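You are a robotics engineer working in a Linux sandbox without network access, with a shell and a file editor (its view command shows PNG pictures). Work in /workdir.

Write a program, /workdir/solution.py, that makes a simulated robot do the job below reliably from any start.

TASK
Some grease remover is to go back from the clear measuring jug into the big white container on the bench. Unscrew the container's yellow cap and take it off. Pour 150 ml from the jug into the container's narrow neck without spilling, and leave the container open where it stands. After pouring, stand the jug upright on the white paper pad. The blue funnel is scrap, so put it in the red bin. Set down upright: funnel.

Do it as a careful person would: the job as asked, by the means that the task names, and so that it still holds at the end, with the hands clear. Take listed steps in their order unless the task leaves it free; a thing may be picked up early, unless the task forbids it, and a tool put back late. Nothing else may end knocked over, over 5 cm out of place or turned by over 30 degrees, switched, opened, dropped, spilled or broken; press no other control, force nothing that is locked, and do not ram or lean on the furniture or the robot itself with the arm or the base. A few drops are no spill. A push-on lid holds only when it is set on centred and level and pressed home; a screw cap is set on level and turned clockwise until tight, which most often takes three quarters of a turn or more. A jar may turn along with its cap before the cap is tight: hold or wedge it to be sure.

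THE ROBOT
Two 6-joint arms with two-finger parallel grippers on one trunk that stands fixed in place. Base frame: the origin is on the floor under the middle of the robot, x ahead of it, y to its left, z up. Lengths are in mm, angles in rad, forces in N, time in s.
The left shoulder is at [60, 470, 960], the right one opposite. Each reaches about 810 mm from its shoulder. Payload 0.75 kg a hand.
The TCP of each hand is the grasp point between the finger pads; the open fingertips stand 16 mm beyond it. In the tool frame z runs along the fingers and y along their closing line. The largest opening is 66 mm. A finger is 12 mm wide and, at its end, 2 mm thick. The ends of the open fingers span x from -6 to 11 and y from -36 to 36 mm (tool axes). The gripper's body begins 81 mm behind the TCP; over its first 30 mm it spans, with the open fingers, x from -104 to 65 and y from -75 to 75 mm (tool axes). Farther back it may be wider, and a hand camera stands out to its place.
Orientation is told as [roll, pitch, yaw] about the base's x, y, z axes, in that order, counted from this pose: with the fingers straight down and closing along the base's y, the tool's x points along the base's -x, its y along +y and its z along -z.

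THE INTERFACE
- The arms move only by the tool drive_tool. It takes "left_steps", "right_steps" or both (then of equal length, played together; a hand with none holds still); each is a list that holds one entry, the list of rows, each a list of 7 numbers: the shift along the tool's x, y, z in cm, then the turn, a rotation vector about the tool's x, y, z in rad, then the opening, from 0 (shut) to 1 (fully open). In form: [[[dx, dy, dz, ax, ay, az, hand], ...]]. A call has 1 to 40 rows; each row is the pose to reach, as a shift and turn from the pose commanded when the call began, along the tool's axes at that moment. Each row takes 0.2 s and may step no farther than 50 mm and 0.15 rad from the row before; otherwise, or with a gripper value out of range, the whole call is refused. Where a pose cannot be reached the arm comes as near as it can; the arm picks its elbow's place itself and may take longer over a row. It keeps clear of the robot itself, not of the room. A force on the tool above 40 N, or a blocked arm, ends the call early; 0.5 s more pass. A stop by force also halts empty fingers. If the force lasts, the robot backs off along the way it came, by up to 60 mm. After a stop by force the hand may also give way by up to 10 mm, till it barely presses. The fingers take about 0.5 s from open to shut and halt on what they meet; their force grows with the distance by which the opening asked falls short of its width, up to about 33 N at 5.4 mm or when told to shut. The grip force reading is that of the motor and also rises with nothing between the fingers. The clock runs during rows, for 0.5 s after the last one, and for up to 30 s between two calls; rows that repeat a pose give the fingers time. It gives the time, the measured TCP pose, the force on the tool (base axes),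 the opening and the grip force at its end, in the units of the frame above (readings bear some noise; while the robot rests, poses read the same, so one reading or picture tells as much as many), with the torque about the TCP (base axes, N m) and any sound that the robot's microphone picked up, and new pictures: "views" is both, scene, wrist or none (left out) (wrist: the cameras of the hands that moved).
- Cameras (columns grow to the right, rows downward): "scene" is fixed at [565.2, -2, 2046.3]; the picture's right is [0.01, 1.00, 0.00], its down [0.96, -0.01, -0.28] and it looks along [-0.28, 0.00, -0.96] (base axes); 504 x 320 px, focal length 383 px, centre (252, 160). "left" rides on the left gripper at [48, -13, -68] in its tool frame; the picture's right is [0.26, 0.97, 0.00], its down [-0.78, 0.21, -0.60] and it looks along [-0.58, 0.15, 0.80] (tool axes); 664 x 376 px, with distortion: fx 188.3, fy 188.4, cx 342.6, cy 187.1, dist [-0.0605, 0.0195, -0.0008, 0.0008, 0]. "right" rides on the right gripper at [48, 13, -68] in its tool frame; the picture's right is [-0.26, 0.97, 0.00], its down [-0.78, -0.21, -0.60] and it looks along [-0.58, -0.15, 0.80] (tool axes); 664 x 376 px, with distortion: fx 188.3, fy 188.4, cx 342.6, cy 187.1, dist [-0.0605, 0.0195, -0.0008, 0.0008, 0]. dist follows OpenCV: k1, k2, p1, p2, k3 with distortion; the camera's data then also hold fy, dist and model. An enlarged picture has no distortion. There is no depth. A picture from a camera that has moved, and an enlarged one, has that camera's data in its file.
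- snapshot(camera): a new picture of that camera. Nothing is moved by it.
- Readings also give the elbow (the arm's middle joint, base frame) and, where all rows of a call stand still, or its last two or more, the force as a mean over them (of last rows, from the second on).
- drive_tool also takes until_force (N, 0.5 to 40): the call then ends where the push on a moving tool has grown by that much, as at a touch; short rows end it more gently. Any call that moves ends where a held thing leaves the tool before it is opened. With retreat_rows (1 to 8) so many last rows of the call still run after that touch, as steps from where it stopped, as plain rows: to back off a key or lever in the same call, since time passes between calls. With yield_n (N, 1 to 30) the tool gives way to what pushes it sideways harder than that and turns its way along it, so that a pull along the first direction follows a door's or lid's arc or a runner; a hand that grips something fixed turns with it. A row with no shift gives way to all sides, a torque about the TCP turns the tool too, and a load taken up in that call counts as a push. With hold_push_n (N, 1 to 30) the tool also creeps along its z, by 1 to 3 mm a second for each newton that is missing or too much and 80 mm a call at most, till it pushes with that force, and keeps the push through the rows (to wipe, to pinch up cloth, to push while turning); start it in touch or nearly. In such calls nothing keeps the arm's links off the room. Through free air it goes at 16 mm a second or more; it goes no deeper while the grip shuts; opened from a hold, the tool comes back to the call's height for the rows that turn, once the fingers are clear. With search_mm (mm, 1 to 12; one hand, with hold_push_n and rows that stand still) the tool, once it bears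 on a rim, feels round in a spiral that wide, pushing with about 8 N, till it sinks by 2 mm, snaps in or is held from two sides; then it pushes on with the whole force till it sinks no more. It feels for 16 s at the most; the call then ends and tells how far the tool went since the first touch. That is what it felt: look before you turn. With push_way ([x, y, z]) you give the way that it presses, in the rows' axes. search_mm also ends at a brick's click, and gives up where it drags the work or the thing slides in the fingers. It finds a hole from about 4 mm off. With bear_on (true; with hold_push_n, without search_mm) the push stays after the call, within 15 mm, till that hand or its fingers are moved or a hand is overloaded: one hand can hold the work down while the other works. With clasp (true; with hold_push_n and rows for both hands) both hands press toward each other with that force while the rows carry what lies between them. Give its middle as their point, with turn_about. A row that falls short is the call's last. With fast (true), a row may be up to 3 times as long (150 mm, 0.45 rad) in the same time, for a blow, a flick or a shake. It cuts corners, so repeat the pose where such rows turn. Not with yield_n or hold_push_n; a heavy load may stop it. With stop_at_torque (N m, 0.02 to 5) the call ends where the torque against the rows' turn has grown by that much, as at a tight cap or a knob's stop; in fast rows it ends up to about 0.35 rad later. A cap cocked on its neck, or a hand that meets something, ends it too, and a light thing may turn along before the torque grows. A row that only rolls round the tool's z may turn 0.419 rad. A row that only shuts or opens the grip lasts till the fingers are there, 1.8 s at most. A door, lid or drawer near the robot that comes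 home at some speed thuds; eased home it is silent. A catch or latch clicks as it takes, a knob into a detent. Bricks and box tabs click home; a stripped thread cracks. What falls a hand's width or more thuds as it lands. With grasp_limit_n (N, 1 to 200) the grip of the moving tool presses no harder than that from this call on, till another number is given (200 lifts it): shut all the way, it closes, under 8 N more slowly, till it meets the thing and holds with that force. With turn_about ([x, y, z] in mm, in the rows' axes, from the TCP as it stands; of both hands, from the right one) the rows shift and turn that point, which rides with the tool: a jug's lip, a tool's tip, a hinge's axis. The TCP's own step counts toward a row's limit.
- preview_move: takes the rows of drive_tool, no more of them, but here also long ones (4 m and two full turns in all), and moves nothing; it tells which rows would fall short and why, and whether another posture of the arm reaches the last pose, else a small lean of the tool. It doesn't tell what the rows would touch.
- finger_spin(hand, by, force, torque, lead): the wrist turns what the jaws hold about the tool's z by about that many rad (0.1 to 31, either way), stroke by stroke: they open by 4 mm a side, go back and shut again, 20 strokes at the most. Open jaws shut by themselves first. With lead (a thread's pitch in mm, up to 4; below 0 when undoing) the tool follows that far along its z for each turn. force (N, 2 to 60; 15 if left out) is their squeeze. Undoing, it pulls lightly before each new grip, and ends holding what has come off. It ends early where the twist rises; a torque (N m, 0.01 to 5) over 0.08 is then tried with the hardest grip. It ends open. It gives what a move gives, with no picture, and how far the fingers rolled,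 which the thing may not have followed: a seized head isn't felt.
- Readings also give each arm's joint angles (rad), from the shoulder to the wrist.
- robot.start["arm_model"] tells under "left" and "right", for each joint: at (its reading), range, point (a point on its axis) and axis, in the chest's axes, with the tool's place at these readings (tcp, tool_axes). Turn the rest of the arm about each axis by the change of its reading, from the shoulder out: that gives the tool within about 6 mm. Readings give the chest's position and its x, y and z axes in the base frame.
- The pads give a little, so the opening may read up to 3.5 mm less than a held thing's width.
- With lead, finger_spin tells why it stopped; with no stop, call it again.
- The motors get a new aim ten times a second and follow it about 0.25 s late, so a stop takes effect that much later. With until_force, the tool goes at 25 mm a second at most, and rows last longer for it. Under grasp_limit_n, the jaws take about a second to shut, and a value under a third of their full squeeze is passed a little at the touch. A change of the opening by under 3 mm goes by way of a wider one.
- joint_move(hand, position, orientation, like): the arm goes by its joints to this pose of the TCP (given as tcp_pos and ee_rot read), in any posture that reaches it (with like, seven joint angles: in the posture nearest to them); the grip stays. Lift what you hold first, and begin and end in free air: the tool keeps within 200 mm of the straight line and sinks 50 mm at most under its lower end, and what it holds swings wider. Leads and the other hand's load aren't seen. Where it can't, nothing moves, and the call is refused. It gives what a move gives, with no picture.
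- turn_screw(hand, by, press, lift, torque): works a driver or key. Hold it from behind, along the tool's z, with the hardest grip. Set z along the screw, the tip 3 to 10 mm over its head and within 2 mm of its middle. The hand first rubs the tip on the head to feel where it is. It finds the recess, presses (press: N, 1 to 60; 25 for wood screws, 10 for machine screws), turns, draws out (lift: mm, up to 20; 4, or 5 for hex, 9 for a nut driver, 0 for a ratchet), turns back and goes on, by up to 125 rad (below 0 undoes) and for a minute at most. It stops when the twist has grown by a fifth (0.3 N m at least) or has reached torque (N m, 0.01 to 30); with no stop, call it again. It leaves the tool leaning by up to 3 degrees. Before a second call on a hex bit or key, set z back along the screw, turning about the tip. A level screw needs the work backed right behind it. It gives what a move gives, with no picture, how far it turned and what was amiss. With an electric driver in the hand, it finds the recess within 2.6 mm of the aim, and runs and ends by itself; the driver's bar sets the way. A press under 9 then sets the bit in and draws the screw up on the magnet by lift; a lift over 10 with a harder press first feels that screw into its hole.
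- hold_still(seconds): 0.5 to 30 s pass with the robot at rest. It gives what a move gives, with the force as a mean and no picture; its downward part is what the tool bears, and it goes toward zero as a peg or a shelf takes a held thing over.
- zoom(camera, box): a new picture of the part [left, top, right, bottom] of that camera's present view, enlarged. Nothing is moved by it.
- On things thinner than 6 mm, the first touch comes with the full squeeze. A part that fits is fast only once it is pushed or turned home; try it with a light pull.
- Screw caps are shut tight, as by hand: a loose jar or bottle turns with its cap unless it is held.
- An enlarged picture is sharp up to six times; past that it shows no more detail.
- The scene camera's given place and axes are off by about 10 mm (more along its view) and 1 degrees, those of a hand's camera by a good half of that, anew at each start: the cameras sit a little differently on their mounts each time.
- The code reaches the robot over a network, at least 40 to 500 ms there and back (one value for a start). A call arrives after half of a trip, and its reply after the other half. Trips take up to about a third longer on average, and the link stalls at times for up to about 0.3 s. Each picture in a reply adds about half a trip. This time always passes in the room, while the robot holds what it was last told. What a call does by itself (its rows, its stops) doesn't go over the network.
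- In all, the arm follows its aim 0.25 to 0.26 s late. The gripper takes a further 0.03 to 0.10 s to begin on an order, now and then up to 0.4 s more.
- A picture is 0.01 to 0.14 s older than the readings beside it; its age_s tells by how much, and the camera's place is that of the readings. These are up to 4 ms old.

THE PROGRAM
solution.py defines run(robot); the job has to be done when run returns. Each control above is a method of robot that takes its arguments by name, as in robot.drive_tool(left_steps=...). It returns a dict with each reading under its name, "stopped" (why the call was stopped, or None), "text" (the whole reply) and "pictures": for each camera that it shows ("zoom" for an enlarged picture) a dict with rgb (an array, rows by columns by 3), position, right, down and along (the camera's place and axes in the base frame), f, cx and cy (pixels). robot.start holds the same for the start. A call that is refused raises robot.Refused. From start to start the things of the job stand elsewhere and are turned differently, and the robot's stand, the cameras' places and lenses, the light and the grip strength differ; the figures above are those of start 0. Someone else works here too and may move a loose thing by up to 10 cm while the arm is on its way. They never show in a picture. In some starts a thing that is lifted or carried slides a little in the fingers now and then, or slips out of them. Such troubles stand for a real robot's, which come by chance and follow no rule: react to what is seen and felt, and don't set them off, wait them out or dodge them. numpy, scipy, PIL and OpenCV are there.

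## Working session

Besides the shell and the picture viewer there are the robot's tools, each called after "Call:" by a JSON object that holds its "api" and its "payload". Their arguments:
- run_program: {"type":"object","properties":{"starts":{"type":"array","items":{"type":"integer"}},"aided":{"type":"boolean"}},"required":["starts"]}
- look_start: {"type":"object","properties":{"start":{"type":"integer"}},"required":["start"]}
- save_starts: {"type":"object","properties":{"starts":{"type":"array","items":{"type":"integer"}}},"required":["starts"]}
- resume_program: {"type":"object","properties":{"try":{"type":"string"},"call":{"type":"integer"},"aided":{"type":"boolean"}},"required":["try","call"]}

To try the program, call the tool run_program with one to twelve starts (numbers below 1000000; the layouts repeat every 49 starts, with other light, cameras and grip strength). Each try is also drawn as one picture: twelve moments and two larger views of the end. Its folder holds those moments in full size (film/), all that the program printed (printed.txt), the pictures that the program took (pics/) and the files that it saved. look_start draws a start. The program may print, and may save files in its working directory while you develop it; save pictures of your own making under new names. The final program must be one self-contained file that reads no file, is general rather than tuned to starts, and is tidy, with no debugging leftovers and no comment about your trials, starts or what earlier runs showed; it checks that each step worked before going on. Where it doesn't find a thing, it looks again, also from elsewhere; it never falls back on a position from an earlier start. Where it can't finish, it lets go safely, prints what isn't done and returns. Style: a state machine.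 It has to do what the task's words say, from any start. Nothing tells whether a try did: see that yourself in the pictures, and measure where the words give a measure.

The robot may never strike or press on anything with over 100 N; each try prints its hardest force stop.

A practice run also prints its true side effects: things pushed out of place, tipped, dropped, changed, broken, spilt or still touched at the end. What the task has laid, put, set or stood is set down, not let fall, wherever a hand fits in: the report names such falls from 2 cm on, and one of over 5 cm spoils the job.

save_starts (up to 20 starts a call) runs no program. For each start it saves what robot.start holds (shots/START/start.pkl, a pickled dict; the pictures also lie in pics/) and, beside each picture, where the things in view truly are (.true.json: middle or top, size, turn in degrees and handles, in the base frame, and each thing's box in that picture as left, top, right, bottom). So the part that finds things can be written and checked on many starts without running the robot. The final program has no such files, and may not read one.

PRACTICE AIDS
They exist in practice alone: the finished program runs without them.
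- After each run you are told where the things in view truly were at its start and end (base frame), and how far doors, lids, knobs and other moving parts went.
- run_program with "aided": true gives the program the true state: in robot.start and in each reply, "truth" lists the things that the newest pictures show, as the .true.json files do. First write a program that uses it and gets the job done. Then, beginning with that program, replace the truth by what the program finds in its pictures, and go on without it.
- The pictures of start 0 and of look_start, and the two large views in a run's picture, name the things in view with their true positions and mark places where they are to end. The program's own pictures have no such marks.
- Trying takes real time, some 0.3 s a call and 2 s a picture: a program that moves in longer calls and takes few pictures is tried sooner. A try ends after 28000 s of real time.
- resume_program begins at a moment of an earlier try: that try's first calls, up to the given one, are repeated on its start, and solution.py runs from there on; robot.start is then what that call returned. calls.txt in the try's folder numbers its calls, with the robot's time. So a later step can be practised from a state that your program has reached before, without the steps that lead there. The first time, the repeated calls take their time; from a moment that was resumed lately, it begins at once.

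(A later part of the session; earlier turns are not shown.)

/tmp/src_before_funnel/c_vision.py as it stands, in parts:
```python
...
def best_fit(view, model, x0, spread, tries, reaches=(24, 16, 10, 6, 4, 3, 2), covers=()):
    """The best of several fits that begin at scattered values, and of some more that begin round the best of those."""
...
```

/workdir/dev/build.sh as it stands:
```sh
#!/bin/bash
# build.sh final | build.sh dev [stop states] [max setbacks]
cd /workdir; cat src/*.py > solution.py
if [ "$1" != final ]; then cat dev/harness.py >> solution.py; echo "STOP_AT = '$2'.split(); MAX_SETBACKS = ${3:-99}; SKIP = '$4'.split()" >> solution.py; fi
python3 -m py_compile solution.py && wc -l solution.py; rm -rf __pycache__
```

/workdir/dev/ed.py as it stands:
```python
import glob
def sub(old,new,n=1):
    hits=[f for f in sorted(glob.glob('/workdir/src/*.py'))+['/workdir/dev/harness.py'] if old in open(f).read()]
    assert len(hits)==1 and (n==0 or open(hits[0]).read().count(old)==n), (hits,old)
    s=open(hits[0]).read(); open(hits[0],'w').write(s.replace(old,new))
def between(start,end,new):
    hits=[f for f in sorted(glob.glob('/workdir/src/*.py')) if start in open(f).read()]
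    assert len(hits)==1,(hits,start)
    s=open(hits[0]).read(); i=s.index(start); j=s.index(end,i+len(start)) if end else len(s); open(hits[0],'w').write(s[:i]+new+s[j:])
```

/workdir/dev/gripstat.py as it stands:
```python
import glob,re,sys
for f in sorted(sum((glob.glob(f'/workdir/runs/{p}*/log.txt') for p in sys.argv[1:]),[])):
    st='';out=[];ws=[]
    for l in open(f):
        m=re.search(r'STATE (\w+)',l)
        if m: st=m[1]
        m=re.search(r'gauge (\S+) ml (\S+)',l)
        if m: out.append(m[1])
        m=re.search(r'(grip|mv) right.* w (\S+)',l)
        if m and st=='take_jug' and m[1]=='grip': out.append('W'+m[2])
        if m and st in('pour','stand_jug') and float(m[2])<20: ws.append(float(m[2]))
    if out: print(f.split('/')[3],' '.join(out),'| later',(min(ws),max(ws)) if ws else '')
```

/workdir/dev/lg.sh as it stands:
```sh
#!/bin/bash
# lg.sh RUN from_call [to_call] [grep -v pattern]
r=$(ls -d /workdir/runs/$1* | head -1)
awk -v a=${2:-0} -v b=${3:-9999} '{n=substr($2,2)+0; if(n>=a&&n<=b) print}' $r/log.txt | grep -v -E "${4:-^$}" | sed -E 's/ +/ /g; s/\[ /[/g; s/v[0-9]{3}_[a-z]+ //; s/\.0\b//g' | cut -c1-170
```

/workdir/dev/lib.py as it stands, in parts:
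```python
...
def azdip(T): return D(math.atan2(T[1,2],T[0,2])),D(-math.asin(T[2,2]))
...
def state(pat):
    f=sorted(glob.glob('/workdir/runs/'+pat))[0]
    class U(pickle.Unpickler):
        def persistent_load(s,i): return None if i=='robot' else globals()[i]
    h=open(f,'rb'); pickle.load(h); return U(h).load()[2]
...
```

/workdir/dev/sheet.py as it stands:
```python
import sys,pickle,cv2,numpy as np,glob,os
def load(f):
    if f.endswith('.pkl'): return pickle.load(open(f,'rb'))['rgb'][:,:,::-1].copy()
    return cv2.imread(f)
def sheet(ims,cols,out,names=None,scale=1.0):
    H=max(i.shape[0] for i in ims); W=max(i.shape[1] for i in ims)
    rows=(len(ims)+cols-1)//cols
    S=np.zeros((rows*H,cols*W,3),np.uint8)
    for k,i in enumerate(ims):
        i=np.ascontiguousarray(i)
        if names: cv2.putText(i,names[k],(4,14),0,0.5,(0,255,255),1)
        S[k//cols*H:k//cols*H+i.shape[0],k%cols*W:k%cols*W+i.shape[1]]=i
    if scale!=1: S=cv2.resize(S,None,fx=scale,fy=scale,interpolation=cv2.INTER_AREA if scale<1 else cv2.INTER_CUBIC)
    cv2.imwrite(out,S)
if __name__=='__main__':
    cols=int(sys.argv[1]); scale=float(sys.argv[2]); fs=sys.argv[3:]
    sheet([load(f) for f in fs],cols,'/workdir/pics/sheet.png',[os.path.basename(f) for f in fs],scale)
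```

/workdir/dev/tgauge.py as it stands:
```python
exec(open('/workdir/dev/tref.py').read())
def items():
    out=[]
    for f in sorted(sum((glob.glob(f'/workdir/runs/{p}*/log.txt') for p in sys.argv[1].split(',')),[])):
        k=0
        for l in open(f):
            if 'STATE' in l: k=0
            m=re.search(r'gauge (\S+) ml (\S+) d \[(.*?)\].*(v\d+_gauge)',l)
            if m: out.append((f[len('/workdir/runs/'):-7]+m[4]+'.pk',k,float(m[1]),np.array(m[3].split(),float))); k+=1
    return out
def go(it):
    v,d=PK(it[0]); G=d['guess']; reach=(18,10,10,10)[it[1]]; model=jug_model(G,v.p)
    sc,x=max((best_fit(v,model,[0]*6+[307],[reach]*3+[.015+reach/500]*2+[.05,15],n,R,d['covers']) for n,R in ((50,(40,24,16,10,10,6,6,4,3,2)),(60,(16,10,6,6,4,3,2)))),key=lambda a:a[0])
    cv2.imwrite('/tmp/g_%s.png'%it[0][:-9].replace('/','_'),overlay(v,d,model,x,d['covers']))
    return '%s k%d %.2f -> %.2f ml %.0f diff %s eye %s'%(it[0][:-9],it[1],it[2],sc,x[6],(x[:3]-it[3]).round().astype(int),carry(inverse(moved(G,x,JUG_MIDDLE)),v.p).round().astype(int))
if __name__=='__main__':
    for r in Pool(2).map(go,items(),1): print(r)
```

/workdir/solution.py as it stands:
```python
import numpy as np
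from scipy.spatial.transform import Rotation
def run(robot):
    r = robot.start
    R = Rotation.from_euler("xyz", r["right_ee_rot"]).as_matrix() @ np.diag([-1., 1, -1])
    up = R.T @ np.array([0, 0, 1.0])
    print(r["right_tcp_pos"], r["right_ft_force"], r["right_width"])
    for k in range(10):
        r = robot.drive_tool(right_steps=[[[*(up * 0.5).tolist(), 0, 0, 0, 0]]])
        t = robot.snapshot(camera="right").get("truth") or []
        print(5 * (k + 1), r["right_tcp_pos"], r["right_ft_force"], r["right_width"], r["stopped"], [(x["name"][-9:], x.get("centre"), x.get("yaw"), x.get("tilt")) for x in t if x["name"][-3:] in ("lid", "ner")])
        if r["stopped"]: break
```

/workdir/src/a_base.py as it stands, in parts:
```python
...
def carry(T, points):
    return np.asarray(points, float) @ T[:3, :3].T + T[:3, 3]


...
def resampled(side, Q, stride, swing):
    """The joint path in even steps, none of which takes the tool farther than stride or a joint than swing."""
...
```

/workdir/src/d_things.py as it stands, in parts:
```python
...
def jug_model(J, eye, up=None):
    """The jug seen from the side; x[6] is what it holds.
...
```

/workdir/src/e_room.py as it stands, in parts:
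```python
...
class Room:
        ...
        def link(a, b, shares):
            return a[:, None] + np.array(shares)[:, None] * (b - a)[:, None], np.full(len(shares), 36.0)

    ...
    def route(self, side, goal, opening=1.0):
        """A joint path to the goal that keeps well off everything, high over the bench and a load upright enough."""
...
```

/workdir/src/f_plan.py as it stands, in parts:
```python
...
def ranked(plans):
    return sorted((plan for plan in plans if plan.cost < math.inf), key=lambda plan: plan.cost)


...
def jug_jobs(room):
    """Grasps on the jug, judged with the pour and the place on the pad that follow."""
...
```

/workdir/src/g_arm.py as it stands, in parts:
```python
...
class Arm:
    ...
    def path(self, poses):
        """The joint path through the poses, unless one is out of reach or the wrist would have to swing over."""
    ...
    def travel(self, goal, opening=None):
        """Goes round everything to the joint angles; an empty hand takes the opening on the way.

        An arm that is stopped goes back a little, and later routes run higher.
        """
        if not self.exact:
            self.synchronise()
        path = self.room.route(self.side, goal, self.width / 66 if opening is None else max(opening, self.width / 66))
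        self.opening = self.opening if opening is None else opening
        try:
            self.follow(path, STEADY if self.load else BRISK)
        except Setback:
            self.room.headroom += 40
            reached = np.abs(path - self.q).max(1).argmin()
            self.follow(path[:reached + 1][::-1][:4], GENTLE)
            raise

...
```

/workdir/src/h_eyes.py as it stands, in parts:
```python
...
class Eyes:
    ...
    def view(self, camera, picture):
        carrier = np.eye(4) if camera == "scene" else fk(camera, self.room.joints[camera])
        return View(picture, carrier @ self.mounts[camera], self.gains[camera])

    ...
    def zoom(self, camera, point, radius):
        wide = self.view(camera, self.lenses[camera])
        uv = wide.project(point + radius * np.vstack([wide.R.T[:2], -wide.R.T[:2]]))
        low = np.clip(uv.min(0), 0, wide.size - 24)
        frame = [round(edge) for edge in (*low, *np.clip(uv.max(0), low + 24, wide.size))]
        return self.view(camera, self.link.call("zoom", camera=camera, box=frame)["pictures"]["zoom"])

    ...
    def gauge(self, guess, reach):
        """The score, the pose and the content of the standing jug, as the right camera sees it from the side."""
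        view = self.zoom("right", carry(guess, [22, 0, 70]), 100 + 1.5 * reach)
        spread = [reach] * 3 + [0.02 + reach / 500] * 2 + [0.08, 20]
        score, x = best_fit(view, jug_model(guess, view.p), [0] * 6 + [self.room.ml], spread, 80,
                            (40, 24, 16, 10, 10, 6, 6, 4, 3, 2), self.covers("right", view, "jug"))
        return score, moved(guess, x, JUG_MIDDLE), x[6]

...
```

```bash
cd /workdir; cat > /tmp/t.py <<'EOF'
exec(open('/workdir/dev/lib.py').read())
for pat,side in (('040_start55/state_062*','right'),('040_start55/state_066*','right'),('040_start57/state_107_take*','right'),('040_start57/state_109*','right'),('040_start75/state_079*','left'),('040_start75/state_083*','left'),('040_start75/state_168*','left')):
    j=state(pat); print(pat,j.room.joints[side].round(2), j.link.readings[side+'_joint angles'], azdip(fk(side,j.room.joints[side])))
j=state('040_start57/state_107_take*'); p=ranked(jug_jobs(j.room))[0]; print(p.path[0].round(2))
Q=j.room.route('right',p.path[0],.5); print(resampled('right',Q,*BRISK).round(2)[::2])
EOF
python3 /tmp/t.py; grep -l TEXT runs/0[23]*/log.txt | tr '\n' ' '; grep -h "fell short" runs/03*/log.txt | wc -l
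```

```text
040_start55/state_062* [ 0.66 -0.14  2.25 -1.81 -0.75  1.38] [0.66, -0.136, 0.0, 2.25, -1.81, -0.747, 1.377] (88, 31)
040_start55/state_066* [ 0.36 -0.74  2.67 -1.12 -0.34  1.19] [0.363, -0.738, 0.0, 2.674, -1.115, -0.339, 1.187] (39, 12)
040_start57/state_107_take* [-0.7  -0.46  1.7   0.    1.7   0.  ] [-0.703, -0.459, 0.0, 1.696, 0.003, 1.7, 0.003] (-39, 78)
040_start57/state_109* [-0.49 -0.6   2.04 -1.09  0.47  0.86] [-0.492, -0.6, 0.0, 2.039, -1.094, 0.471, 0.86] (-52, 5)
040_start75/state_079* [ 0.4   0.3   1.85 -1.6  -1.05  1.13] [0.398, 0.304, 0.0, 1.847, -1.602, -1.049, 1.133] (-88, 17)
040_start75/state_083* [-0.03 -0.    1.84 -1.25 -0.34  0.86] [-0.031, -0.003, 0.0, 1.845, -1.248, -0.339, 0.857] (-17, 9)
040_start75/state_168* [ 0.02 -0.03  1.94 -1.16 -0.33  0.79] [0.024, -0.026, 0.0, 1.943, -1.164, -0.33, 0.792] (-19, 12)
[-0.2  -0.77  2.46 -2.56 -1.11  2.01]
[[-0.7  -0.46  1.7   0.    1.7   0.  ]
 [-0.67 -0.48  1.74 -0.14  1.54  0.12]
 [-0.64 -0.5   1.79 -0.3   1.37  0.24]
 [-0.61 -0.51  1.83 -0.46  1.2   0.36]
 [-0.58 -0.53  1.88 -0.62  1.01  0.49]
 [-0.55 -0.56  1.93 -0.8   0.82  0.63]
 [-0.51 -0.58  1.99 -0.97  0.63  0.77]
 [-0.48 -0.6   2.04 -1.15  0.44  0.9 ]
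 [-0.44 -0.62  2.09 -1.32  0.25  1.04]
 [-0.41 -0.64  2.14 -1.48  0.06  1.17]
 [-0.38 -0.66  2.19 -1.64 -0.11  1.29]
 [-0.35 -0.67  2.23 -1.79 -0.27  1.4 ]
 [-0.33 -0.69  2.27 -1.92 -0.42  1.51]
 [-0.3  -0.71  2.31 -2.05 -0.56  1.62]
 [-0.27 -0.72  2.35 -2.18 -0.7   1.72]
 [-0.25 -0.74  2.39 -2.31 -0.84  1.81]
 [-0.23 -0.75  2.42 -2.43 -0.98  1.91]
 [-0.2  -0.77  2.46 -2.56 -1.11  2.01]]
runs/034_start10/log.txt runs/034_start26/log.txt 2
```

```bash
cd /workdir; cat > /tmp/e.py <<'EOF'
exec(open('/workdir/dev/ed.py').read())
sub('''            self.room.headroom += 40
''','''            self.room.headroom += 40 * bool(self.link.readings["stopped"])
''')
sub('An arm that is stopped goes back a little, and later routes run higher.','An arm that does not get through goes back a little; if it met something, later routes run higher.')
EOF
python3 /tmp/e.py; python3 dev/gripstat.py 040 | cut -c1-150; python3 dev/tg2.py 040_start33 "[[('a','m',[18]*3+[.056,.056,.08,20],80,R1)],[('a','m',[9]*3+[.038,.038,.08,20],80,R1),('b','m',[14]*3+[.048,.048,.08,20],80,R1),('c','w',[10]*3+[.05]*3+[20],80,R1),('c','m',[16]*3+[.05,.05,.08,20],160,R1)]]"; python3 dev/sheet.py 3 0.7 /tmp/g_040_start33_v1*.png
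```

```text
040_start18 0.64 0.66 0.64 0.62 W5.7 | later (5.2, 5.5)
040_start33 0.66 0.67 0.23 0.17 0.66 0.65 0.36 0.54 0.59 W5.8 | later (5.8, 5.8)
040_start54 0.76 0.25 0.58 0.59 W9.4 | later (9.4, 9.6)
040_start55 0.63 0.42 W5.1 | later (3.7, 4.8)
040_start57 0.65 0.64 W6.9 | later (6.2, 6.7)
040_start59 0.70 0.65 W8.6 | later (8.6, 8.9)
040_start62 0.71 0.59 W6.6 | later (5.4, 5.8)
040_start63 0.77 0.72 W8.5 | later (8.0, 8.5)
040_start64 0.69 0.48 W5.9 | later (5.9, 6.2)
040_start66 0.73 0.50 W8.4 | later (8.1, 8.6)
040_start70 0.77 0.66 W6.5 | later (6.1, 6.5)
040.33/v116 k0 0.66 | 0.65/ 0 | H [13 10 24] rot [ 6  2 -6] ml 304 t 6.1
040.33/v118 k1 0.67 | 0.67/ 0 0.67/ 0 0.67/ 0 0.67/ 0 | H [-4  3  0] rot [0 0 1] ml 303 t 6.2
040.33/v120 k2 0.23 | 0.43/20 0.46/17 0.49/ 6 0.53/ 0 | H [ 30 -18  -8] rot [-2 -1 -2] ml 304 t 5.6
040.33/v122 k3 0.17 | 0.17/33 0.53/ 0 0.37/ 8 0.54/ 0 | H [ 39 -12  -1] rot [-6 -1  1] ml 304 t 5.5
040.33/v134 k0 0.66 | 0.65/ 0 | H [ 4 11 23] rot [ 5  2 -3] ml 305 t 5.9
040.33/v136 k1 0.65 | 0.65/ 0 0.67/ 0 0.66/ 3 0.66/ 3 | H [-5  0 -2] rot [ 0  0 -2] ml 304 t 6.0
040.33/v138 k2 0.36 | 0.58/ 0 0.57/ 0 0.57/ 0 0.58/ 0 | H [ 33 -15   0] rot [-1 -2 -3] ml 307 t 5.5
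040.33/v140 k3 0.54 | 0.53/ 0 0.54/ 0 0.48/ 2 0.53/ 0 | H [ 15 -18   1] rot [0 2 2] ml 301 t 5.4
040.33/v142 k4 0.59 | 0.59/ 0 0.59/ 0 0.59/ 0 0.59/ 0 | H [2 2 5] rot [2 0 0] ml 306 t 5.5
```

View /workdir/pics/sheet.png

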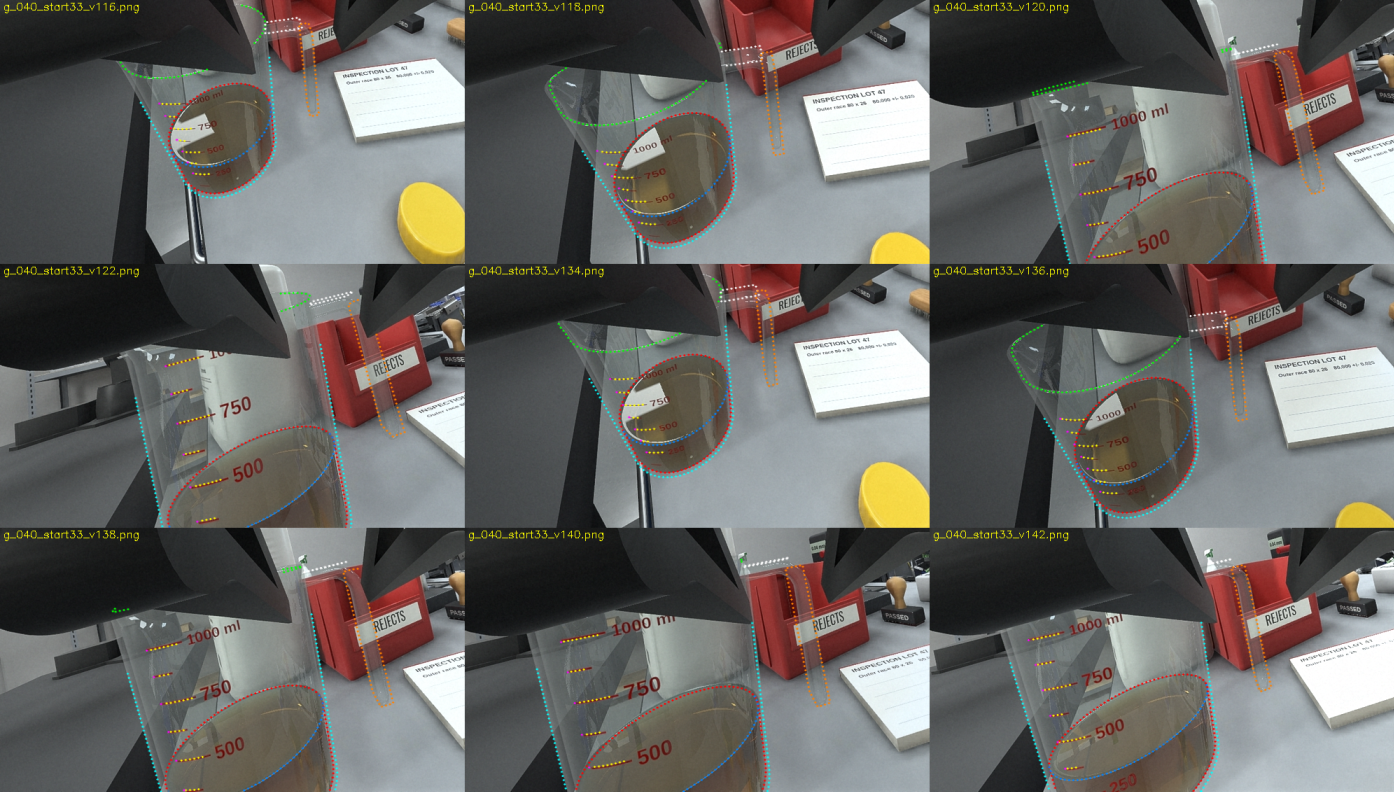

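```bash
cd /workdir; cat > /tmp/e.py <<'EOF'
exec(open('/workdir/dev/ed.py').read())
sub('''        spread = [reach] * 3 + [0.02 + reach / 500] * 2 + [0.08, 20]
        score, x = best_fit(view, jug_model(guess, view.p), [0] * 6 + [self.room.ml], spread, 80,''',
'''        spread = [max(reach, 15)] * 3 + [0.05, 0.05, 0.08, 20]
        score, x = best_fit(view, jug_model(guess, view.p), [0] * 6 + [self.room.ml], spread, 160,''')
sub('view = self.zoom("right", carry(guess, [22, 0, 70]), 100 + 1.5 * reach)','view = self.zoom("right", carry(guess, [22, 0, 70]), 108 + reach)')
EOF
python3 /tmp/e.py; dev/build.sh dev "" 99 ""
```

```text
2066 solution.py
```

Call:
{"api": "run_program", "payload": {"starts": [75,82,65,67,69,71,72,73,74,76,77,78], "aided": true}}

```text
start 75: the program ran to its end; ended at 508 s after 251 calls; force stops 0; side effects: none; picture: runs/044_start75/film.png
truly, at the start (base frame, mm): grease remover container middle [437.0, 59.0, 941.0], turned 92.0 degrees; measuring jug middle [447.0, -224.0, 872.0], turned -50.0 degrees; inspection pad middle [652.0, -237.0, 804.0], turned -89.0 degrees; funnel middle [517.0, 264.0, 862.0], turned -18.0 degrees; reject bin top [605.0, 34.0, 804.0], turned 0.0 degrees; lid middle [437.0, 59.0, 1075.0], turned 92.0 degrees
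truly, at the end (base frame, mm): grease remover container middle [438.0, 56.0, 941.0], turned 91.0 degrees; measuring jug middle [649.0, -251.0, 881.0], turned -102.0 degrees; inspection pad middle [652.0, -237.0, 804.0], turned -89.0 degrees; funnel middle [605.0, 59.0, 866.0], turned -87.0 degrees; reject bin top [605.0, 34.0, 804.0], turned 0.0 degrees
truly, parts that move: height gauge lever turns from 0 (shut) to 60 (open) degrees: -0 at the start, -0 to -0 on the way, -0 at the end; gauge platen slides from 0 (shut) to 55 (open) mm: -0 at the start, -0 to -0 on the way, -0 at the end; tool drawer slides from 0 (shut) to 360 (open) mm: 0 at the start, 0 to 0 on the way, 0 at the end; air valve turns from 0 (shut) to 90 (open) degrees: 0 at the start, 0 to 0 on the way, 0 at the end; emergency stop button slides from 0 (shut) to 8 (open) mm: 0 at the start, 0 to 0 on the way, 0 at the end; belt speed dial turns from 0 (shut) to 120 (open) degrees: 60 at the start, 60 to 60 on the way, 60 at the end; mastering button slides from 0 (shut) to 4 (open) mm: -0 at the start, -0 to -0 on the way, -0 at the end; main switch turns from 0 (shut) to 90 (open) degrees: 90 at the start, 90 to 90 on the way, 90 at the end
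Poured 151 ml
ml 306.12423581119657 155.32402165376882 real 2438

start 82: the program ran to its end; ended at 629 s after 291 calls; force stops 0; side effects: none; picture: runs/044_start82/film.png
truly, at the start (base frame, mm): grease remover container middle [292.0, 50.0, 941.0], turned 90.0 degrees; measuring jug middle [273.0, -168.0, 872.0], turned 88.0 degrees; inspection pad middle [475.0, -217.0, 804.0], turned -22.0 degrees; funnel middle [407.0, 297.0, 862.0], turned 93.0 degrees; reject bin top [447.0, 10.0, 804.0], turned 0.0 degrees; steel ring middle [607.0, 490.0, 893.0], turned -20.0 degrees; air valve middle [592.0, -450.0, 860.0], turned to 0.0 degrees (shut 0.0, open 90.0); lid middle [292.0, 50.0, 1075.0], turned 90.0 degrees
truly, at the end (base frame, mm): grease remover container middle [305.0, 51.0, 941.0], turned 97.0 degrees; measuring jug middle [485.0, -216.0, 881.0], turned -82.0 degrees; inspection pad middle [475.0, -217.0, 804.0], turned -22.0 degrees; funnel middle [457.0, 39.0, 866.0], turned 51.0 degrees; reject bin top [450.0, 10.0, 804.0], turned 0.0 degrees
truly, parts that move: air valve turns from 0 (shut) to 90 (open) degrees: 0 at the start, 0 to 0 on the way, 0 at the end; height gauge lever turns from 0 (shut) to 60 (open) degrees: -0 at the start, -0 to -0 on the way, -0 at the end; gauge platen slides from 0 (shut) to 55 (open) mm: -0 at the start, -0 to -0 on the way, -0 at the end; tool drawer slides from 0 (shut) to 360 (open) mm: 0 at the start, 0 to 0 on the way, 0 at the end; reset button slides from 0 (shut) to 4 (open) mm: -0 at the start, -0 to -0 on the way, -0 at the end; mastering button slides from 0 (shut) to 4 (open) mm: -0 at the start, -0 to -0 on the way, -0 at the end; emergency stop button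 slides from 0 (shut) to 8 (open) mm: 0 at the start, 0 to 0 on the way, 0 at the end; belt speed dial turns from 0 (shut) to 120 (open) degrees: 60 at the start, 60 to 60 on the way, 60 at the end
#101 swivel_jug: Setback: the right arm did not get through: stopped in row 23 (right hand): the held thing left the tool; the commanded pose is now the measured one
Poured 156 ml
ml 306.4655467906871 150.20885599197968 real 2651

start 65: the program ran to its end; ended at 510 s after 244 calls; force stops 0; side effects: none; picture: runs/044_start65/film.png
truly, at the start (base frame, mm): grease remover container middle [305.0, -47.0, 941.0], turned 59.0 degrees; measuring jug middle [299.0, -243.0, 872.0], turned 0.0 degrees; inspection pad middle [505.0, -391.0, 804.0], turned 97.0 degrees; funnel middle [444.0, 204.0, 862.0], turned -86.0 degrees; reject bin top [505.0, -11.0, 804.0], turned 0.0 degrees; steel ring middle [607.0, 440.0, 893.0], turned -20.0 degrees; air valve middle [592.0, -500.0, 860.0], turned to 0.0 degrees (shut 0.0, open 90.0); lid middle [305.0, -47.0, 1075.0], turned 59.0 degrees
truly, at the end (base frame, mm): grease remover container middle [307.0, -50.0, 941.0], turned 59.0 degrees; measuring jug middle [506.0, -406.0, 881.0], turned -89.0 degrees; inspection pad middle [505.0, -391.0, 804.0], turned 97.0 degrees; funnel middle [500.0, -2.0, 866.0], turned -117.0 degrees; lid middle [356.0, -400.0, 811.0], turned -17.0 degrees
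truly, parts that move: air valve turns from 0 (shut) to 90 (open) degrees: 0 at the start, 0 to 0 on the way, 0 at the end; height gauge lever turns from 0 (shut) to 60 (open) degrees: -0 at the start, -0 to -0 on the way, -0 at the end; height gauge zero button slides from 0 (shut) to 4 (open) mm: -0 at the start, -0 to -0 on the way, -0 at the end; gauge platen slides from 0 (shut) to 55 (open) mm: -0 at the start, -0 to -0 on the way, -0 at the end; tool drawer slides from 0 (shut) to 360 (open) mm: 0 at the start, 0 to 0 on the way, 0 at the end; emergency stop button slides from 0 (shut) to 8 (open) mm: 0 at the start, 0 to 0 on the way, 0 at the end; belt speed dial turns from 0 (shut) to 120 (open) degrees: 60 at the start, 60 to 60 on the way, 60 at the end; reset button slides from 0 (shut) to 4 (open) mm: -0 at the start, -0 to -0 on the way, -0 at the end
#188 take_funnel: Setback: the funnel is not where it was
Poured 158 ml
ml 307.52870702145316 149.3171078841722 real 2483

start 67: the program ran to its end; ended at 531 s after 315 calls; force stops 0; side effects: none; picture: runs/044_start67/film.png
truly, at the start (base frame, mm): grease remover container middle [318.0, 40.0, 941.0], turned 74.0 degrees; measuring jug middle [384.0, -172.0, 872.0], turned -2.0 degrees; inspection pad middle [465.0, -384.0, 804.0], turned -55.0 degrees; funnel middle [365.0, 255.0, 862.0], turned 24.0 degrees; reject bin top [505.0, 39.0, 804.0], turned 0.0 degrees; steel ring middle [607.0, 490.0, 893.0], turned -20.0 degrees; air valve middle [592.0, -450.0, 860.0], turned to 0.0 degrees (shut 0.0, open 90.0); lid middle [318.0, 40.0, 1075.0], turned 74.0 degrees
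truly, at the end (base frame, mm): grease remover container middle [324.0, 38.0, 941.0], turned 73.0 degrees; measuring jug middle [463.0, -388.0, 881.0], turned -73.0 degrees; inspection pad middle [465.0, -383.0, 804.0], turned -55.0 degrees; funnel middle [509.0, 52.0, 866.0], turned -68.0 degrees; reject bin top [505.0, 39.0, 804.0], turned 0.0 degrees
truly, parts that move: air valve turns from 0 (shut) to 90 (open) degrees: 0 at the start, 0 to 0 on the way, 0 at the end; height gauge lever turns from 0 (shut) to 60 (open) degrees: -0 at the start, -0 to -0 on the way, -0 at the end; gauge platen slides from 0 (shut) to 55 (open) mm: -0 at the start, -0 to -0 on the way, -0 at the end; tool drawer slides from 0 (shut) to 360 (open) mm: 0 at the start, 0 to 0 on the way, 0 at the end; height gauge zero button slides from 0 (shut) to 4 (open) mm: -0 at the start, -0 to -0 on the way, -0 at the end; belt speed dial turns from 0 (shut) to 120 (open) degrees: 60 at the start, 60 to 60 on the way, 60 at the end; emergency stop button slides from 0 (shut) to 8 (open) mm: 0 at the start, 0 to 0 on the way, 0 at the end; reset button slides from 0 (shut) to 4 (open) mm: -0 at the start, -0 to -0 on the way, -0 at the end
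Poured 156 ml
ml 305.76084318678244 149.86517953187442 real 2576

start 69: the program ran to its end; ended at 469 s after 257 calls; force stops 0; side effects: none; picture: runs/044_start69/film.png
truly, at the start (base frame, mm): grease remover container middle [291.0, 50.0, 941.0], turned 90.0 degrees; measuring jug middle [291.0, -215.0, 872.0], turned -90.0 degrees; inspection pad middle [463.0, -371.0, 804.0], turned 114.0 degrees; funnel middle [285.0, 291.0, 862.0], turned -174.0 degrees; reject bin top [446.0, 10.0, 804.0], turned 0.0 degrees; steel ring middle [607.0, 490.0, 893.0], turned -20.0 degrees; air valve middle [592.0, -450.0, 860.0], turned to 0.0 degrees (shut 0.0, open 90.0); lid middle [291.0, 50.0, 1075.0], turned 90.0 degrees
truly, at the end (base frame, mm): grease remover container middle [295.0, 49.0, 941.0], turned 91.0 degrees; measuring jug middle [465.0, -377.0, 881.0], turned -90.0 degrees; inspection pad middle [463.0, -371.0, 804.0], turned 114.0 degrees; funnel middle [444.0, 19.0, 866.0], turned -103.0 degrees; lid middle [298.0, -392.0, 811.0], turned 63.0 degrees
truly, parts that move: air valve turns from 0 (shut) to 90 (open) degrees: 0 at the start, 0 to 0 on the way, 0 at the end; height gauge lever turns from 0 (shut) to 60 (open) degrees: -0 at the start, -0 to -0 on the way, -0 at the end; gauge platen slides from 0 (shut) to 55 (open) mm: -0 at the start, -0 to -0 on the way, -0 at the end; tool drawer slides from 0 (shut) to 360 (open) mm: 0 at the start, 0 to 0 on the way, 0 at the end; gauge start button slides from 0 (shut) to 4 (open) mm: -0 at the start, -0 to -0 on the way, -0 at the end; mastering button slides from 0 (shut) to 4 (open) mm: -0 at the start, -0 to -0 on the way, -0 at the end; reset button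 slides from 0 (shut) to 4 (open) mm: -0 at the start, -0 to -0 on the way, -0 at the end; belt speed dial turns from 0 (shut) to 120 (open) degrees: 60 at the start, 60 to 60 on the way, 60 at the end
Poured 147 ml
ml 305.09703062930055 157.76652755459466 real 2394

start 71: the program ran to its end; ended at 538 s after 286 calls; force stops 0; side effects: none; picture: runs/044_start71/film.png
truly, at the start (base frame, mm): grease remover container middle [329.0, 50.0, 941.0], turned 90.0 degrees; measuring jug middle [394.0, -229.0, 872.0], turned 85.0 degrees; inspection pad middle [449.0, -445.0, 804.0], turned -167.0 degrees; funnel middle [395.0, 341.0, 862.0], turned 36.0 degrees; reject bin top [484.0, 10.0, 804.0], turned 0.0 degrees; lid middle [329.0, 50.0, 1075.0], turned 90.0 degrees; steel ring middle [657.0, 490.0, 893.0], turned -20.0 degrees
truly, at the end (base frame, mm): grease remover container middle [332.0, 48.0, 941.0], turned 89.0 degrees; measuring jug middle [448.0, -457.0, 881.0], turned -94.0 degrees; inspection pad middle [449.0, -445.0, 804.0], turned -167.0 degrees; funnel middle [481.0, 35.0, 866.0], turned -78.0 degrees; reject bin top [484.0, 10.0, 804.0], turned 0.0 degrees
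truly, parts that move: height gauge lever turns from 0 (shut) to 60 (open) degrees: -0 at the start, -0 to -0 on the way, -0 at the end; gauge platen slides from 0 (shut) to 55 (open) mm: -0 at the start, -0 to -0 on the way, -0 at the end; height gauge zero button slides from 0 (shut) to 4 (open) mm: -0 at the start, -0 to -0 on the way, -0 at the end; tool drawer slides from 0 (shut) to 360 (open) mm: 0 at the start, 0 to 0 on the way, 0 at the end; air valve turns from 0 (shut) to 90 (open) degrees: 0 at the start, 0 to 0 on the way, 0 at the end; reset button slides from 0 (shut) to 4 (open) mm: -0 at the start, -0 to -0 on the way, -0 at the end; mastering button slides from 0 (shut) to 4 (open) mm: -0 at the start, -0 to -0 on the way, -0 at the end; belt speed dial turns from 0 (shut) to 120 (open) degrees: 60 at the start, 60 to 60 on the way, 60 at the end
#222 take_funnel: Setback: the funnel is not where it was
Poured 148 ml
ml 297.75888201317684 150.12693907721393 real 2576

start 72: the program ran to its end; ended at 551 s after 280 calls; force stops 0; side effects: none; picture: runs/044_start72/film.png
truly, at the start (base frame, mm): grease remover container middle [311.0, 100.0, 941.0], turned 90.0 degrees; measuring jug middle [394.0, -172.0, 872.0], turned 108.0 degrees; inspection pad middle [429.0, -397.0, 804.0], turned -93.0 degrees; funnel middle [362.0, 379.0, 862.0], turned 71.0 degrees; reject bin top [466.0, 60.0, 804.0], turned 0.0 degrees; lid middle [311.0, 100.0, 1075.0], turned 90.0 degrees; steel ring middle [607.0, 540.0, 893.0], turned -20.0 degrees; air valve middle [592.0, -400.0, 860.0], turned to 0.0 degrees (shut 0.0, open 90.0)
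truly, at the end (base frame, mm): grease remover container middle [313.0, 99.0, 941.0], turned 89.0 degrees; measuring jug middle [434.0, -414.0, 881.0], turned -82.0 degrees; inspection pad middle [429.0, -397.0, 804.0], turned -93.0 degrees; funnel middle [469.0, 67.0, 866.0], turned -73.0 degrees; reject bin top [466.0, 60.0, 804.0], turned 0.0 degrees
truly, parts that move: air valve turns from 0 (shut) to 90 (open) degrees: 0 at the start, 0 to 0 on the way, 0 at the end; height gauge lever turns from 0 (shut) to 60 (open) degrees: -0 at the start, -0 to -0 on the way, -0 at the end; gauge platen slides from 0 (shut) to 55 (open) mm: -0 at the start, -0 to -0 on the way, -0 at the end; height gauge zero button slides from 0 (shut) to 4 (open) mm: -0 at the start, -0 to -0 on the way, -0 at the end; tool drawer slides from 0 (shut) to 360 (open) mm: 0 at the start, 0 to 0 on the way, 0 at the end; emergency stop button slides from 0 (shut) to 8 (open) mm: 0 at the start, 0 to 0 on the way, 0 at the end; belt speed dial turns from 0 (shut) to 120 (open) degrees: 60 at the start, 60 to 60 on the way, 60 at the end; reset button slides from 0 (shut) to 4 (open) mm: -0 at the start, -0 to -0 on the way, -0 at the end
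Poured 153 ml
ml 305.24383066496654 152.62699152982964 real 2560

start 73: the program ran to its end; ended at 463 s after 229 calls; force stops 0; side effects: none; picture: runs/044_start73/film.png
truly, at the start (base frame, mm): grease remover container middle [295.0, 51.0, 941.0], turned -82.0 degrees; measuring jug middle [284.0, -170.0, 872.0], turned -90.0 degrees; inspection pad middle [418.0, -263.0, 804.0], turned 90.0 degrees; funnel middle [397.0, 290.0, 862.0], turned -28.0 degrees; reject bin top [471.0, 10.0, 804.0], turned 0.0 degrees; steel ring middle [607.0, 490.0, 893.0], turned -20.0 degrees; air valve middle [592.0, -450.0, 860.0], turned to 0.0 degrees (shut 0.0, open 90.0); lid middle [295.0, 51.0, 1075.0], turned -82.0 degrees
truly, at the end (base frame, mm): grease remover container middle [298.0, 53.0, 941.0], turned -81.0 degrees; measuring jug middle [419.0, -277.0, 881.0], turned -81.0 degrees; inspection pad middle [418.0, -263.0, 804.0], turned 90.0 degrees; funnel middle [489.0, 21.0, 866.0], turned -50.0 degrees; reject bin top [471.0, 10.0, 804.0], turned 0.0 degrees; lid middle [304.0, 402.0, 811.0], turned -169.0 degrees
truly, parts that move: air valve turns from 0 (shut) to 90 (open) degrees: 0 at the start, 0 to 0 on the way, 0 at the end; height gauge lever turns from 0 (shut) to 60 (open) degrees: -0 at the start, -0 to -0 on the way, -0 at the end; tool drawer slides from 0 (shut) to 360 (open) mm: 0 at the start, 0 to 0 on the way, 0 at the end; gauge platen slides from 0 (shut) to 55 (open) mm: -0 at the start, -0 to -0 on the way, -0 at the end; height gauge zero button slides from 0 (shut) to 4 (open) mm: -0 at the start, -0 to -0 on the way, -0 at the end; gauge start button slides from 0 (shut) to 4 (open)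 mm: -0 at the start, -0 to -0 on the way, -0 at the end; mastering button slides from 0 (shut) to 4 (open) mm: -0 at the start, -0 to -0 on the way, -0 at the end; reset button slides from 0 (shut) to 4 (open) mm: -0 at the start, -0 to -0 on the way, -0 at the end
Poured 152 ml
ml 308.45704383383816 156.27891497138296 real 2300

start 74: the program ran to its end; ended at 424 s after 259 calls; force stops 0; side effects: none; picture: runs/044_start74/film.png
truly, at the start (base frame, mm): grease remover container middle [331.0, 80.0, 941.0], turned -92.0 degrees; measuring jug middle [363.0, -165.0, 872.0], turned -90.0 degrees; inspection pad middle [535.0, -303.0, 804.0], turned -75.0 degrees; funnel middle [389.0, 303.0, 862.0], turned 148.0 degrees; reject bin top [518.0, 60.0, 804.0], turned 0.0 degrees; lid middle [331.0, 80.0, 1075.0], turned -92.0 degrees; steel ring middle [657.0, 540.0, 893.0], turned -20.0 degrees
truly, at the end (base frame, mm): grease remover container middle [335.0, 80.0, 941.0], turned -92.0 degrees; measuring jug middle [539.0, -315.0, 881.0], turned -66.0 degrees; inspection pad middle [535.0, -303.0, 804.0], turned -75.0 degrees; funnel middle [510.0, 92.0, 866.0], turned 127.0 degrees
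truly, parts that move: tool drawer slides from 0 (shut) to 360 (open) mm: 0 at the start, 0 to 0 on the way, 0 at the end; height gauge lever turns from 0 (shut) to 60 (open) degrees: -0 at the start, -0 to -0 on the way, -0 at the end; gauge platen slides from 0 (shut) to 55 (open) mm: -0 at the start, -0 to -0 on the way, -0 at the end; height gauge zero button slides from 0 (shut) to 4 (open) mm: -0 at the start, -0 to -0 on the way, -0 at the end; air valve turns from 0 (shut) to 90 (open) degrees: 0 at the start, 0 to 0 on the way, 0 at the end; mastering button slides from 0 (shut) to 4 (open) mm: -0 at the start, -0 to -0 on the way, -0 at the end; gauge start button slides from 0 (shut) to 4 (open) mm: -0 at the start, -0 to -0 on the way, -0 at the end; reset button slides from 0 (shut) to 4 (open) mm: -0 at the start, -0 to -0 on the way, -0 at the end
Poured 157 ml
ml 307.2488035919153 149.8054884049492 real 2203

start 76: the program ran to its end; ended at 436 s after 251 calls; force stops 0; side effects: none; picture: runs/044_start76/film.png
truly, at the start (base frame, mm): grease remover container middle [284.0, 0.0, 941.0], turned 90.0 degrees; measuring jug middle [291.0, -298.0, 872.0], turned -85.0 degrees; inspection pad middle [462.0, -469.0, 804.0], turned -69.0 degrees; funnel middle [365.0, 198.0, 862.0], turned -30.0 degrees; reject bin top [439.0, -40.0, 804.0], turned 0.0 degrees; steel ring middle [607.0, 440.0, 893.0], turned -20.0 degrees; air valve middle [592.0, -500.0, 860.0], turned to 0.0 degrees (shut 0.0, open 90.0)
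truly, at the end (base frame, mm): grease remover container middle [286.0, -2.0, 941.0], turned 89.0 degrees; measuring jug middle [460.0, -480.0, 881.0], turned -91.0 degrees; inspection pad middle [462.0, -469.0, 804.0], turned -69.0 degrees; funnel middle [453.0, -13.0, 866.0], turned -61.0 degrees; reject bin top [439.0, -40.0, 804.0], turned 0.0 degrees
truly, parts that move: air valve turns from 0 (shut) to 90 (open) degrees: 0 at the start, 0 to 0 on the way, 0 at the end; height gauge lever turns from 0 (shut) to 60 (open) degrees: -0 at the start, -0 to -0 on the way, -0 at the end; gauge platen slides from 0 (shut) to 55 (open) mm: -0 at the start, -0 to -0 on the way, -0 at the end; tool drawer slides from 0 (shut) to 360 (open) mm: 0 at the start, 0 to 0 on the way, 0 at the end; reset button slides from 0 (shut) to 4 (open) mm: -0 at the start, -0 to -0 on the way, -0 at the end; belt speed dial turns from 0 (shut) to 120 (open) degrees: 60 at the start, 60 to 60 on the way, 60 at the end; emergency stop button slides from 0 (shut) to 8 (open) mm: 0 at the start, 0 to 0 on the way, 0 at the end; gauge start button slides from 0 (shut) to 4 (open) mm: -0 at the start, -0 to -0 on the way, -0 at the end
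Poured 153 ml
ml 309.0518866183799 155.83651660500635 real 2172

start 77: the program ran to its end; ended at 446 s after 250 calls; force stops 0; side effects: none; picture: runs/044_start77/film.png
truly, at the start (base frame, mm): grease remover container middle [308.0, 29.0, 941.0], turned -104.0 degrees; measuring jug middle [323.0, -245.0, 872.0], turned 166.0 degrees; inspection pad middle [518.0, -268.0, 804.0], turned 175.0 degrees; funnel middle [344.0, 232.0, 862.0], turned 16.0 degrees; reject bin top [505.0, -19.0, 804.0], turned 0.0 degrees; steel ring middle [607.0, 440.0, 893.0], turned -20.0 degrees; air valve middle [592.0, -500.0, 860.0], turned to 0.0 degrees (shut 0.0, open 90.0); lid middle [308.0, 29.0, 1075.0], turned -104.0 degrees
truly, at the end (base frame, mm): grease remover container middle [309.0, 31.0, 941.0], turned -103.0 degrees; measuring jug middle [523.0, -278.0, 881.0], turned -76.0 degrees; inspection pad middle [518.0, -268.0, 804.0], turned 175.0 degrees; funnel middle [512.0, 6.0, 866.0], turned 55.0 degrees
truly, parts that move: air valve turns from 0 (shut) to 90 (open) degrees: 0 at the start, 0 to 0 on the way, 0 at the end; tool drawer slides from 0 (shut) to 360 (open) mm: 0 at the start, 0 to 0 on the way, 0 at the end; height gauge lever turns from 0 (shut) to 60 (open) degrees: -0 at the start, -0 to -0 on the way, -0 at the end; gauge platen slides from 0 (shut) to 55 (open) mm: -0 at the start, -0 to -0 on the way, -0 at the end; height gauge zero button slides from 0 (shut) to 4 (open) mm: -0 at the start, -0 to -0 on the way, -0 at the end; belt speed dial turns from 0 (shut) to 120 (open) degrees: 60 at the start, 60 to 60 on the way, 60 at the end; emergency stop button slides from 0 (shut) to 8 (open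) mm: 0 at the start, 0 to 0 on the way, 0 at the end; reset button slides from 0 (shut) to 4 (open) mm: -0 at the start, -0 to -0 on the way, -0 at the end
Poured 153 ml
ml 300.76623985312364 147.59296241862992 real 2236

start 78: the program ran to its end; ended at 440 s after 242 calls; force stops 0; side effects: none; picture: runs/044_start78/film.png
truly, at the start (base frame, mm): grease remover container middle [293.0, 67.0, 941.0], turned -94.0 degrees; measuring jug middle [286.0, -237.0, 872.0], turned -85.0 degrees; inspection pad middle [445.0, -384.0, 804.0], turned 70.0 degrees; funnel middle [388.0, 373.0, 862.0], turned -82.0 degrees; reject bin top [465.0, 60.0, 804.0], turned 0.0 degrees; lid middle [293.0, 67.0, 1075.0], turned -94.0 degrees; steel ring middle [607.0, 540.0, 893.0], turned -20.0 degrees; air valve middle [592.0, -400.0, 860.0], turned to 0.0 degrees (shut 0.0, open 90.0)
truly, at the end (base frame, mm): grease remover container middle [279.0, 68.0, 941.0], turned -84.0 degrees; measuring jug middle [455.0, -394.0, 881.0], turned -50.0 degrees; inspection pad middle [445.0, -384.0, 804.0], turned 70.0 degrees; funnel middle [467.0, 49.0, 866.0], turned -84.0 degrees
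truly, parts that move: air valve turns from 0 (shut) to 90 (open) degrees: 0 at the start, 0 to 0 on the way, 0 at the end; height gauge lever turns from 0 (shut) to 60 (open) degrees: -0 at the start, -0 to -0 on the way, -0 at the end; tool drawer slides from 0 (shut) to 360 (open) mm: 0 at the start, 0 to 0 on the way, 0 at the end; gauge platen slides from 0 (shut) to 55 (open) mm: -0 at the start, -0 to -0 on the way, -0 at the end; mastering button slides from 0 (shut) to 4 (open) mm: -0 at the start, -0 to -0 on the way, -0 at the end; reset button slides from 0 (shut) to 4 (open) mm: -0 at the start, -0 to -0 on the way, -0 at the end; gauge start button slides from 0 (shut) to 4 (open) mm: -0 at the start, -0 to -0 on the way, -0 at the end; emergency stop button slides from 0 (shut) to 8 (open) mm: 0 at the start, 0 to 0 on the way, 0 at the end
Poured 142 ml
ml 302.4797925245147 160.3754484267212 real 2261
```

```bash
cd /workdir; dev/lg.sh 044_start82 90 125 "examine scene (pad|cap|fun|bin|cont|open)" | cut -c1-200; python3 dev/gripstat.py 044 | cut -c1-150; ls runs/044_start82/film/ | tr '\n' ' '
```

```text
 199.6 #93 STATE choose cpu 27 real 739
 199.6 #93 STATE take_jug cpu 27 real 739
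 199.6 #93 STATE swivel_jug cpu 27 real 739
 199.6 #93 plan take the jug right 7.1
 218.3 #94 mv right [257. -213. 1035.] err [-1. 0.1 -1.7] 0.3deg w 53.1 F [1.1, 0.6, 8.2] bend 1.86
 218.3 #95 refine right jug 0.73 d [-9.35 4.43 6.52] (250 -169 806 y83 t5.7) jug=[270, -168, 872] y85 t0
 222.8 #96 mv right [262. -178. 1000.] err [0.3 0.5 0.6] 0.1deg w 53.1 F [2.3, -0.1, 7.2] bend 1.88
 222.8 #97 refine right jug 0.62 d [5.77 -2.63 0.09] (259 -169 806 y83 t5.8) jug=[270, -168, 872] y85 t0
 226.4 #98 mv right [276. -113. 980.] err [-0.4 0.1 -1.8] 0.3deg w 53.1 F [-8.6, -11.6, -2.8] bend 1.75
 228 #99 mv right [277. -90. 945.] err [0.1 1.3 2. ] 0.6deg w 53.1 F [3, 2.8, 7.1] bend 1.76
 229.8 #100 grip right [277. -89. 944.] err [0.3 2. 0.7] 0.7deg w 20 F [-0.9, -2.5, 3.7] bend 1.76
 229.8 #101 STOP stopped in row 23 (right hand): the held thing left the tool; the commanded pose is now the measured one
 235.2 #101 SETBACK the right arm did not get through: stopped in row 23 (right hand): the held thing left the tool; the commanded pose is now the measured one
 235.2 #101 STATE survey cpu 31 real 795
 236.7 #102 grip right [350. -159. 938.] err [0.4 0.6 0.3] 0.4deg w 24 F [-2.8, -3.5, -2] bend 1.81
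 238.7 #103 mv right [333. -165. 1006.] err [-1.2 -0.5 -6.7] 1.1deg w 24 F [0.2, -1, -9.1] bend 1.71
 245.5 #105 mv right [247. -630. 1153.] err [-0.6 -1.7 -1.7] 0.3deg w 24 F [1.2, 0.2, -9.2] bend 1.51
 245.5 #109 examine scene jug (270 -181 800 y86 t0) -> 0.82 (256 -180 800 y23 t0) jug=[269, -175, 872] y23 t0
 245.5 #113 STATE choose cpu 40 real 866
 245.5 #113 STATE take_jug cpu 40 real 866
 267.3 #114 mv right [377. -264. 1019.] err [-0.4 1.1 -3. ] 0.6deg w 33 F [2.5, -0.5, 6.2] bend 1.53
 267.3 #115 gauge 0.66 ml 305.7 d [4.16 18.8 27.41] (258 -153 828 y19 t6.6) jug=[269, -175, 872] y23 t0
 283.9 #116 mv right [384. -254. 1048.] err [-0.6 -0.5 0.7] 0.5deg w 33 F [-15.4, -4.9, -7.1] bend 1.42
 283.9 #117 gauge 0.68 ml 305.8 d [-3.62 2. 0.58] (254 -151 829 y19 t6.9) jug=[269, -175, 872] y23 t0
 301.6 #118 mv right [383. -231. 950.] err [4.2 -1.5 -0.7] 0.8deg w 33 F [2.9, 1, 5] bend 1.72
 301.6 #119 gauge 0.64 ml 309.4 d [22.44 -9.84 -3.1 ] (278 -162 825 y17 t5.8) jug=[269, -175, 872] y23 t0
 315.7 #120 mv right [394. -243. 949.] err [-2.5 1.2 -2.2] 1.0deg w 33 F [-12.1, -1.9, 0] bend 1.71
 315.7 #121 gauge 0.64 ml 308.2 d [0.5 0.35 1.61] (278 -161 827 y17 t6.3) jug=[269, -175, 872] y23 t0
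 330.8 #122 mv right [381. -178. 932.] err [-3.4 -0. 2.4] 0.8deg w 33 F [-11, -3.4, 3.8] bend 1.73
 331.9 #123 mv right [385. -177. 929.] err [0.8 1. -0.8] 0.6deg w 33 F [-8.1, -4.9, 4.9] bend 1.73
 333.4 #124 mv right [372. -137. 922.] err [0.5 -0.9 1.3] 0.5deg w 33 F [-12.2, -5.2, 4.5] bend 1.72
 335.2 #125 grip right [373. -136. 921.] err [1.8 0.4 0.1] 0.5deg w 5.8 F [-11.4, -5, 3.5] bend 1.71
044_start65 0.64 0.56 W6.8 | later (6.1, 6.5)
044_start67 0.73 0.73 0.64 0.67 W5.0 | later (4.7, 5.0)
044_start69 0.77 0.56 0.58 W9.4 | later (9.4, 9.6)
044_start71 0.72 0.71 0.64 W8.1 | later (7.9, 8.3)
044_start72 0.80 0.61 0.65 W8.8 | later (8.5, 8.8)
044_start73 0.72 0.59 W8.6 | later (8.2, 8.9)
044_start74 0.77 0.54 W6.7 | later (4.8, 5.1)
044_start75 0.77 0.68 0.62 W8.4 | later (6.5, 7.9)
044_start76 0.76 0.63 W6.1 | later (5.9, 6.1)
044_start77 0.68 0.55 W6.1 | later (3.6, 4.9)
044_start78 0.81 0.67 0.70 W6.4 | later (6.1, 6.4)
044_start82 0.66 0.68 0.64 0.64 W5.8 | later (5.0, 5.1)
00_0s.png 01_31s.png 02_62s.png 03_105s.png 04_133s.png 05_170s.png 06_200s.png 07_246s.png 08_331s.png 09_463s.png 10_553s.png 11_629s.png 
```

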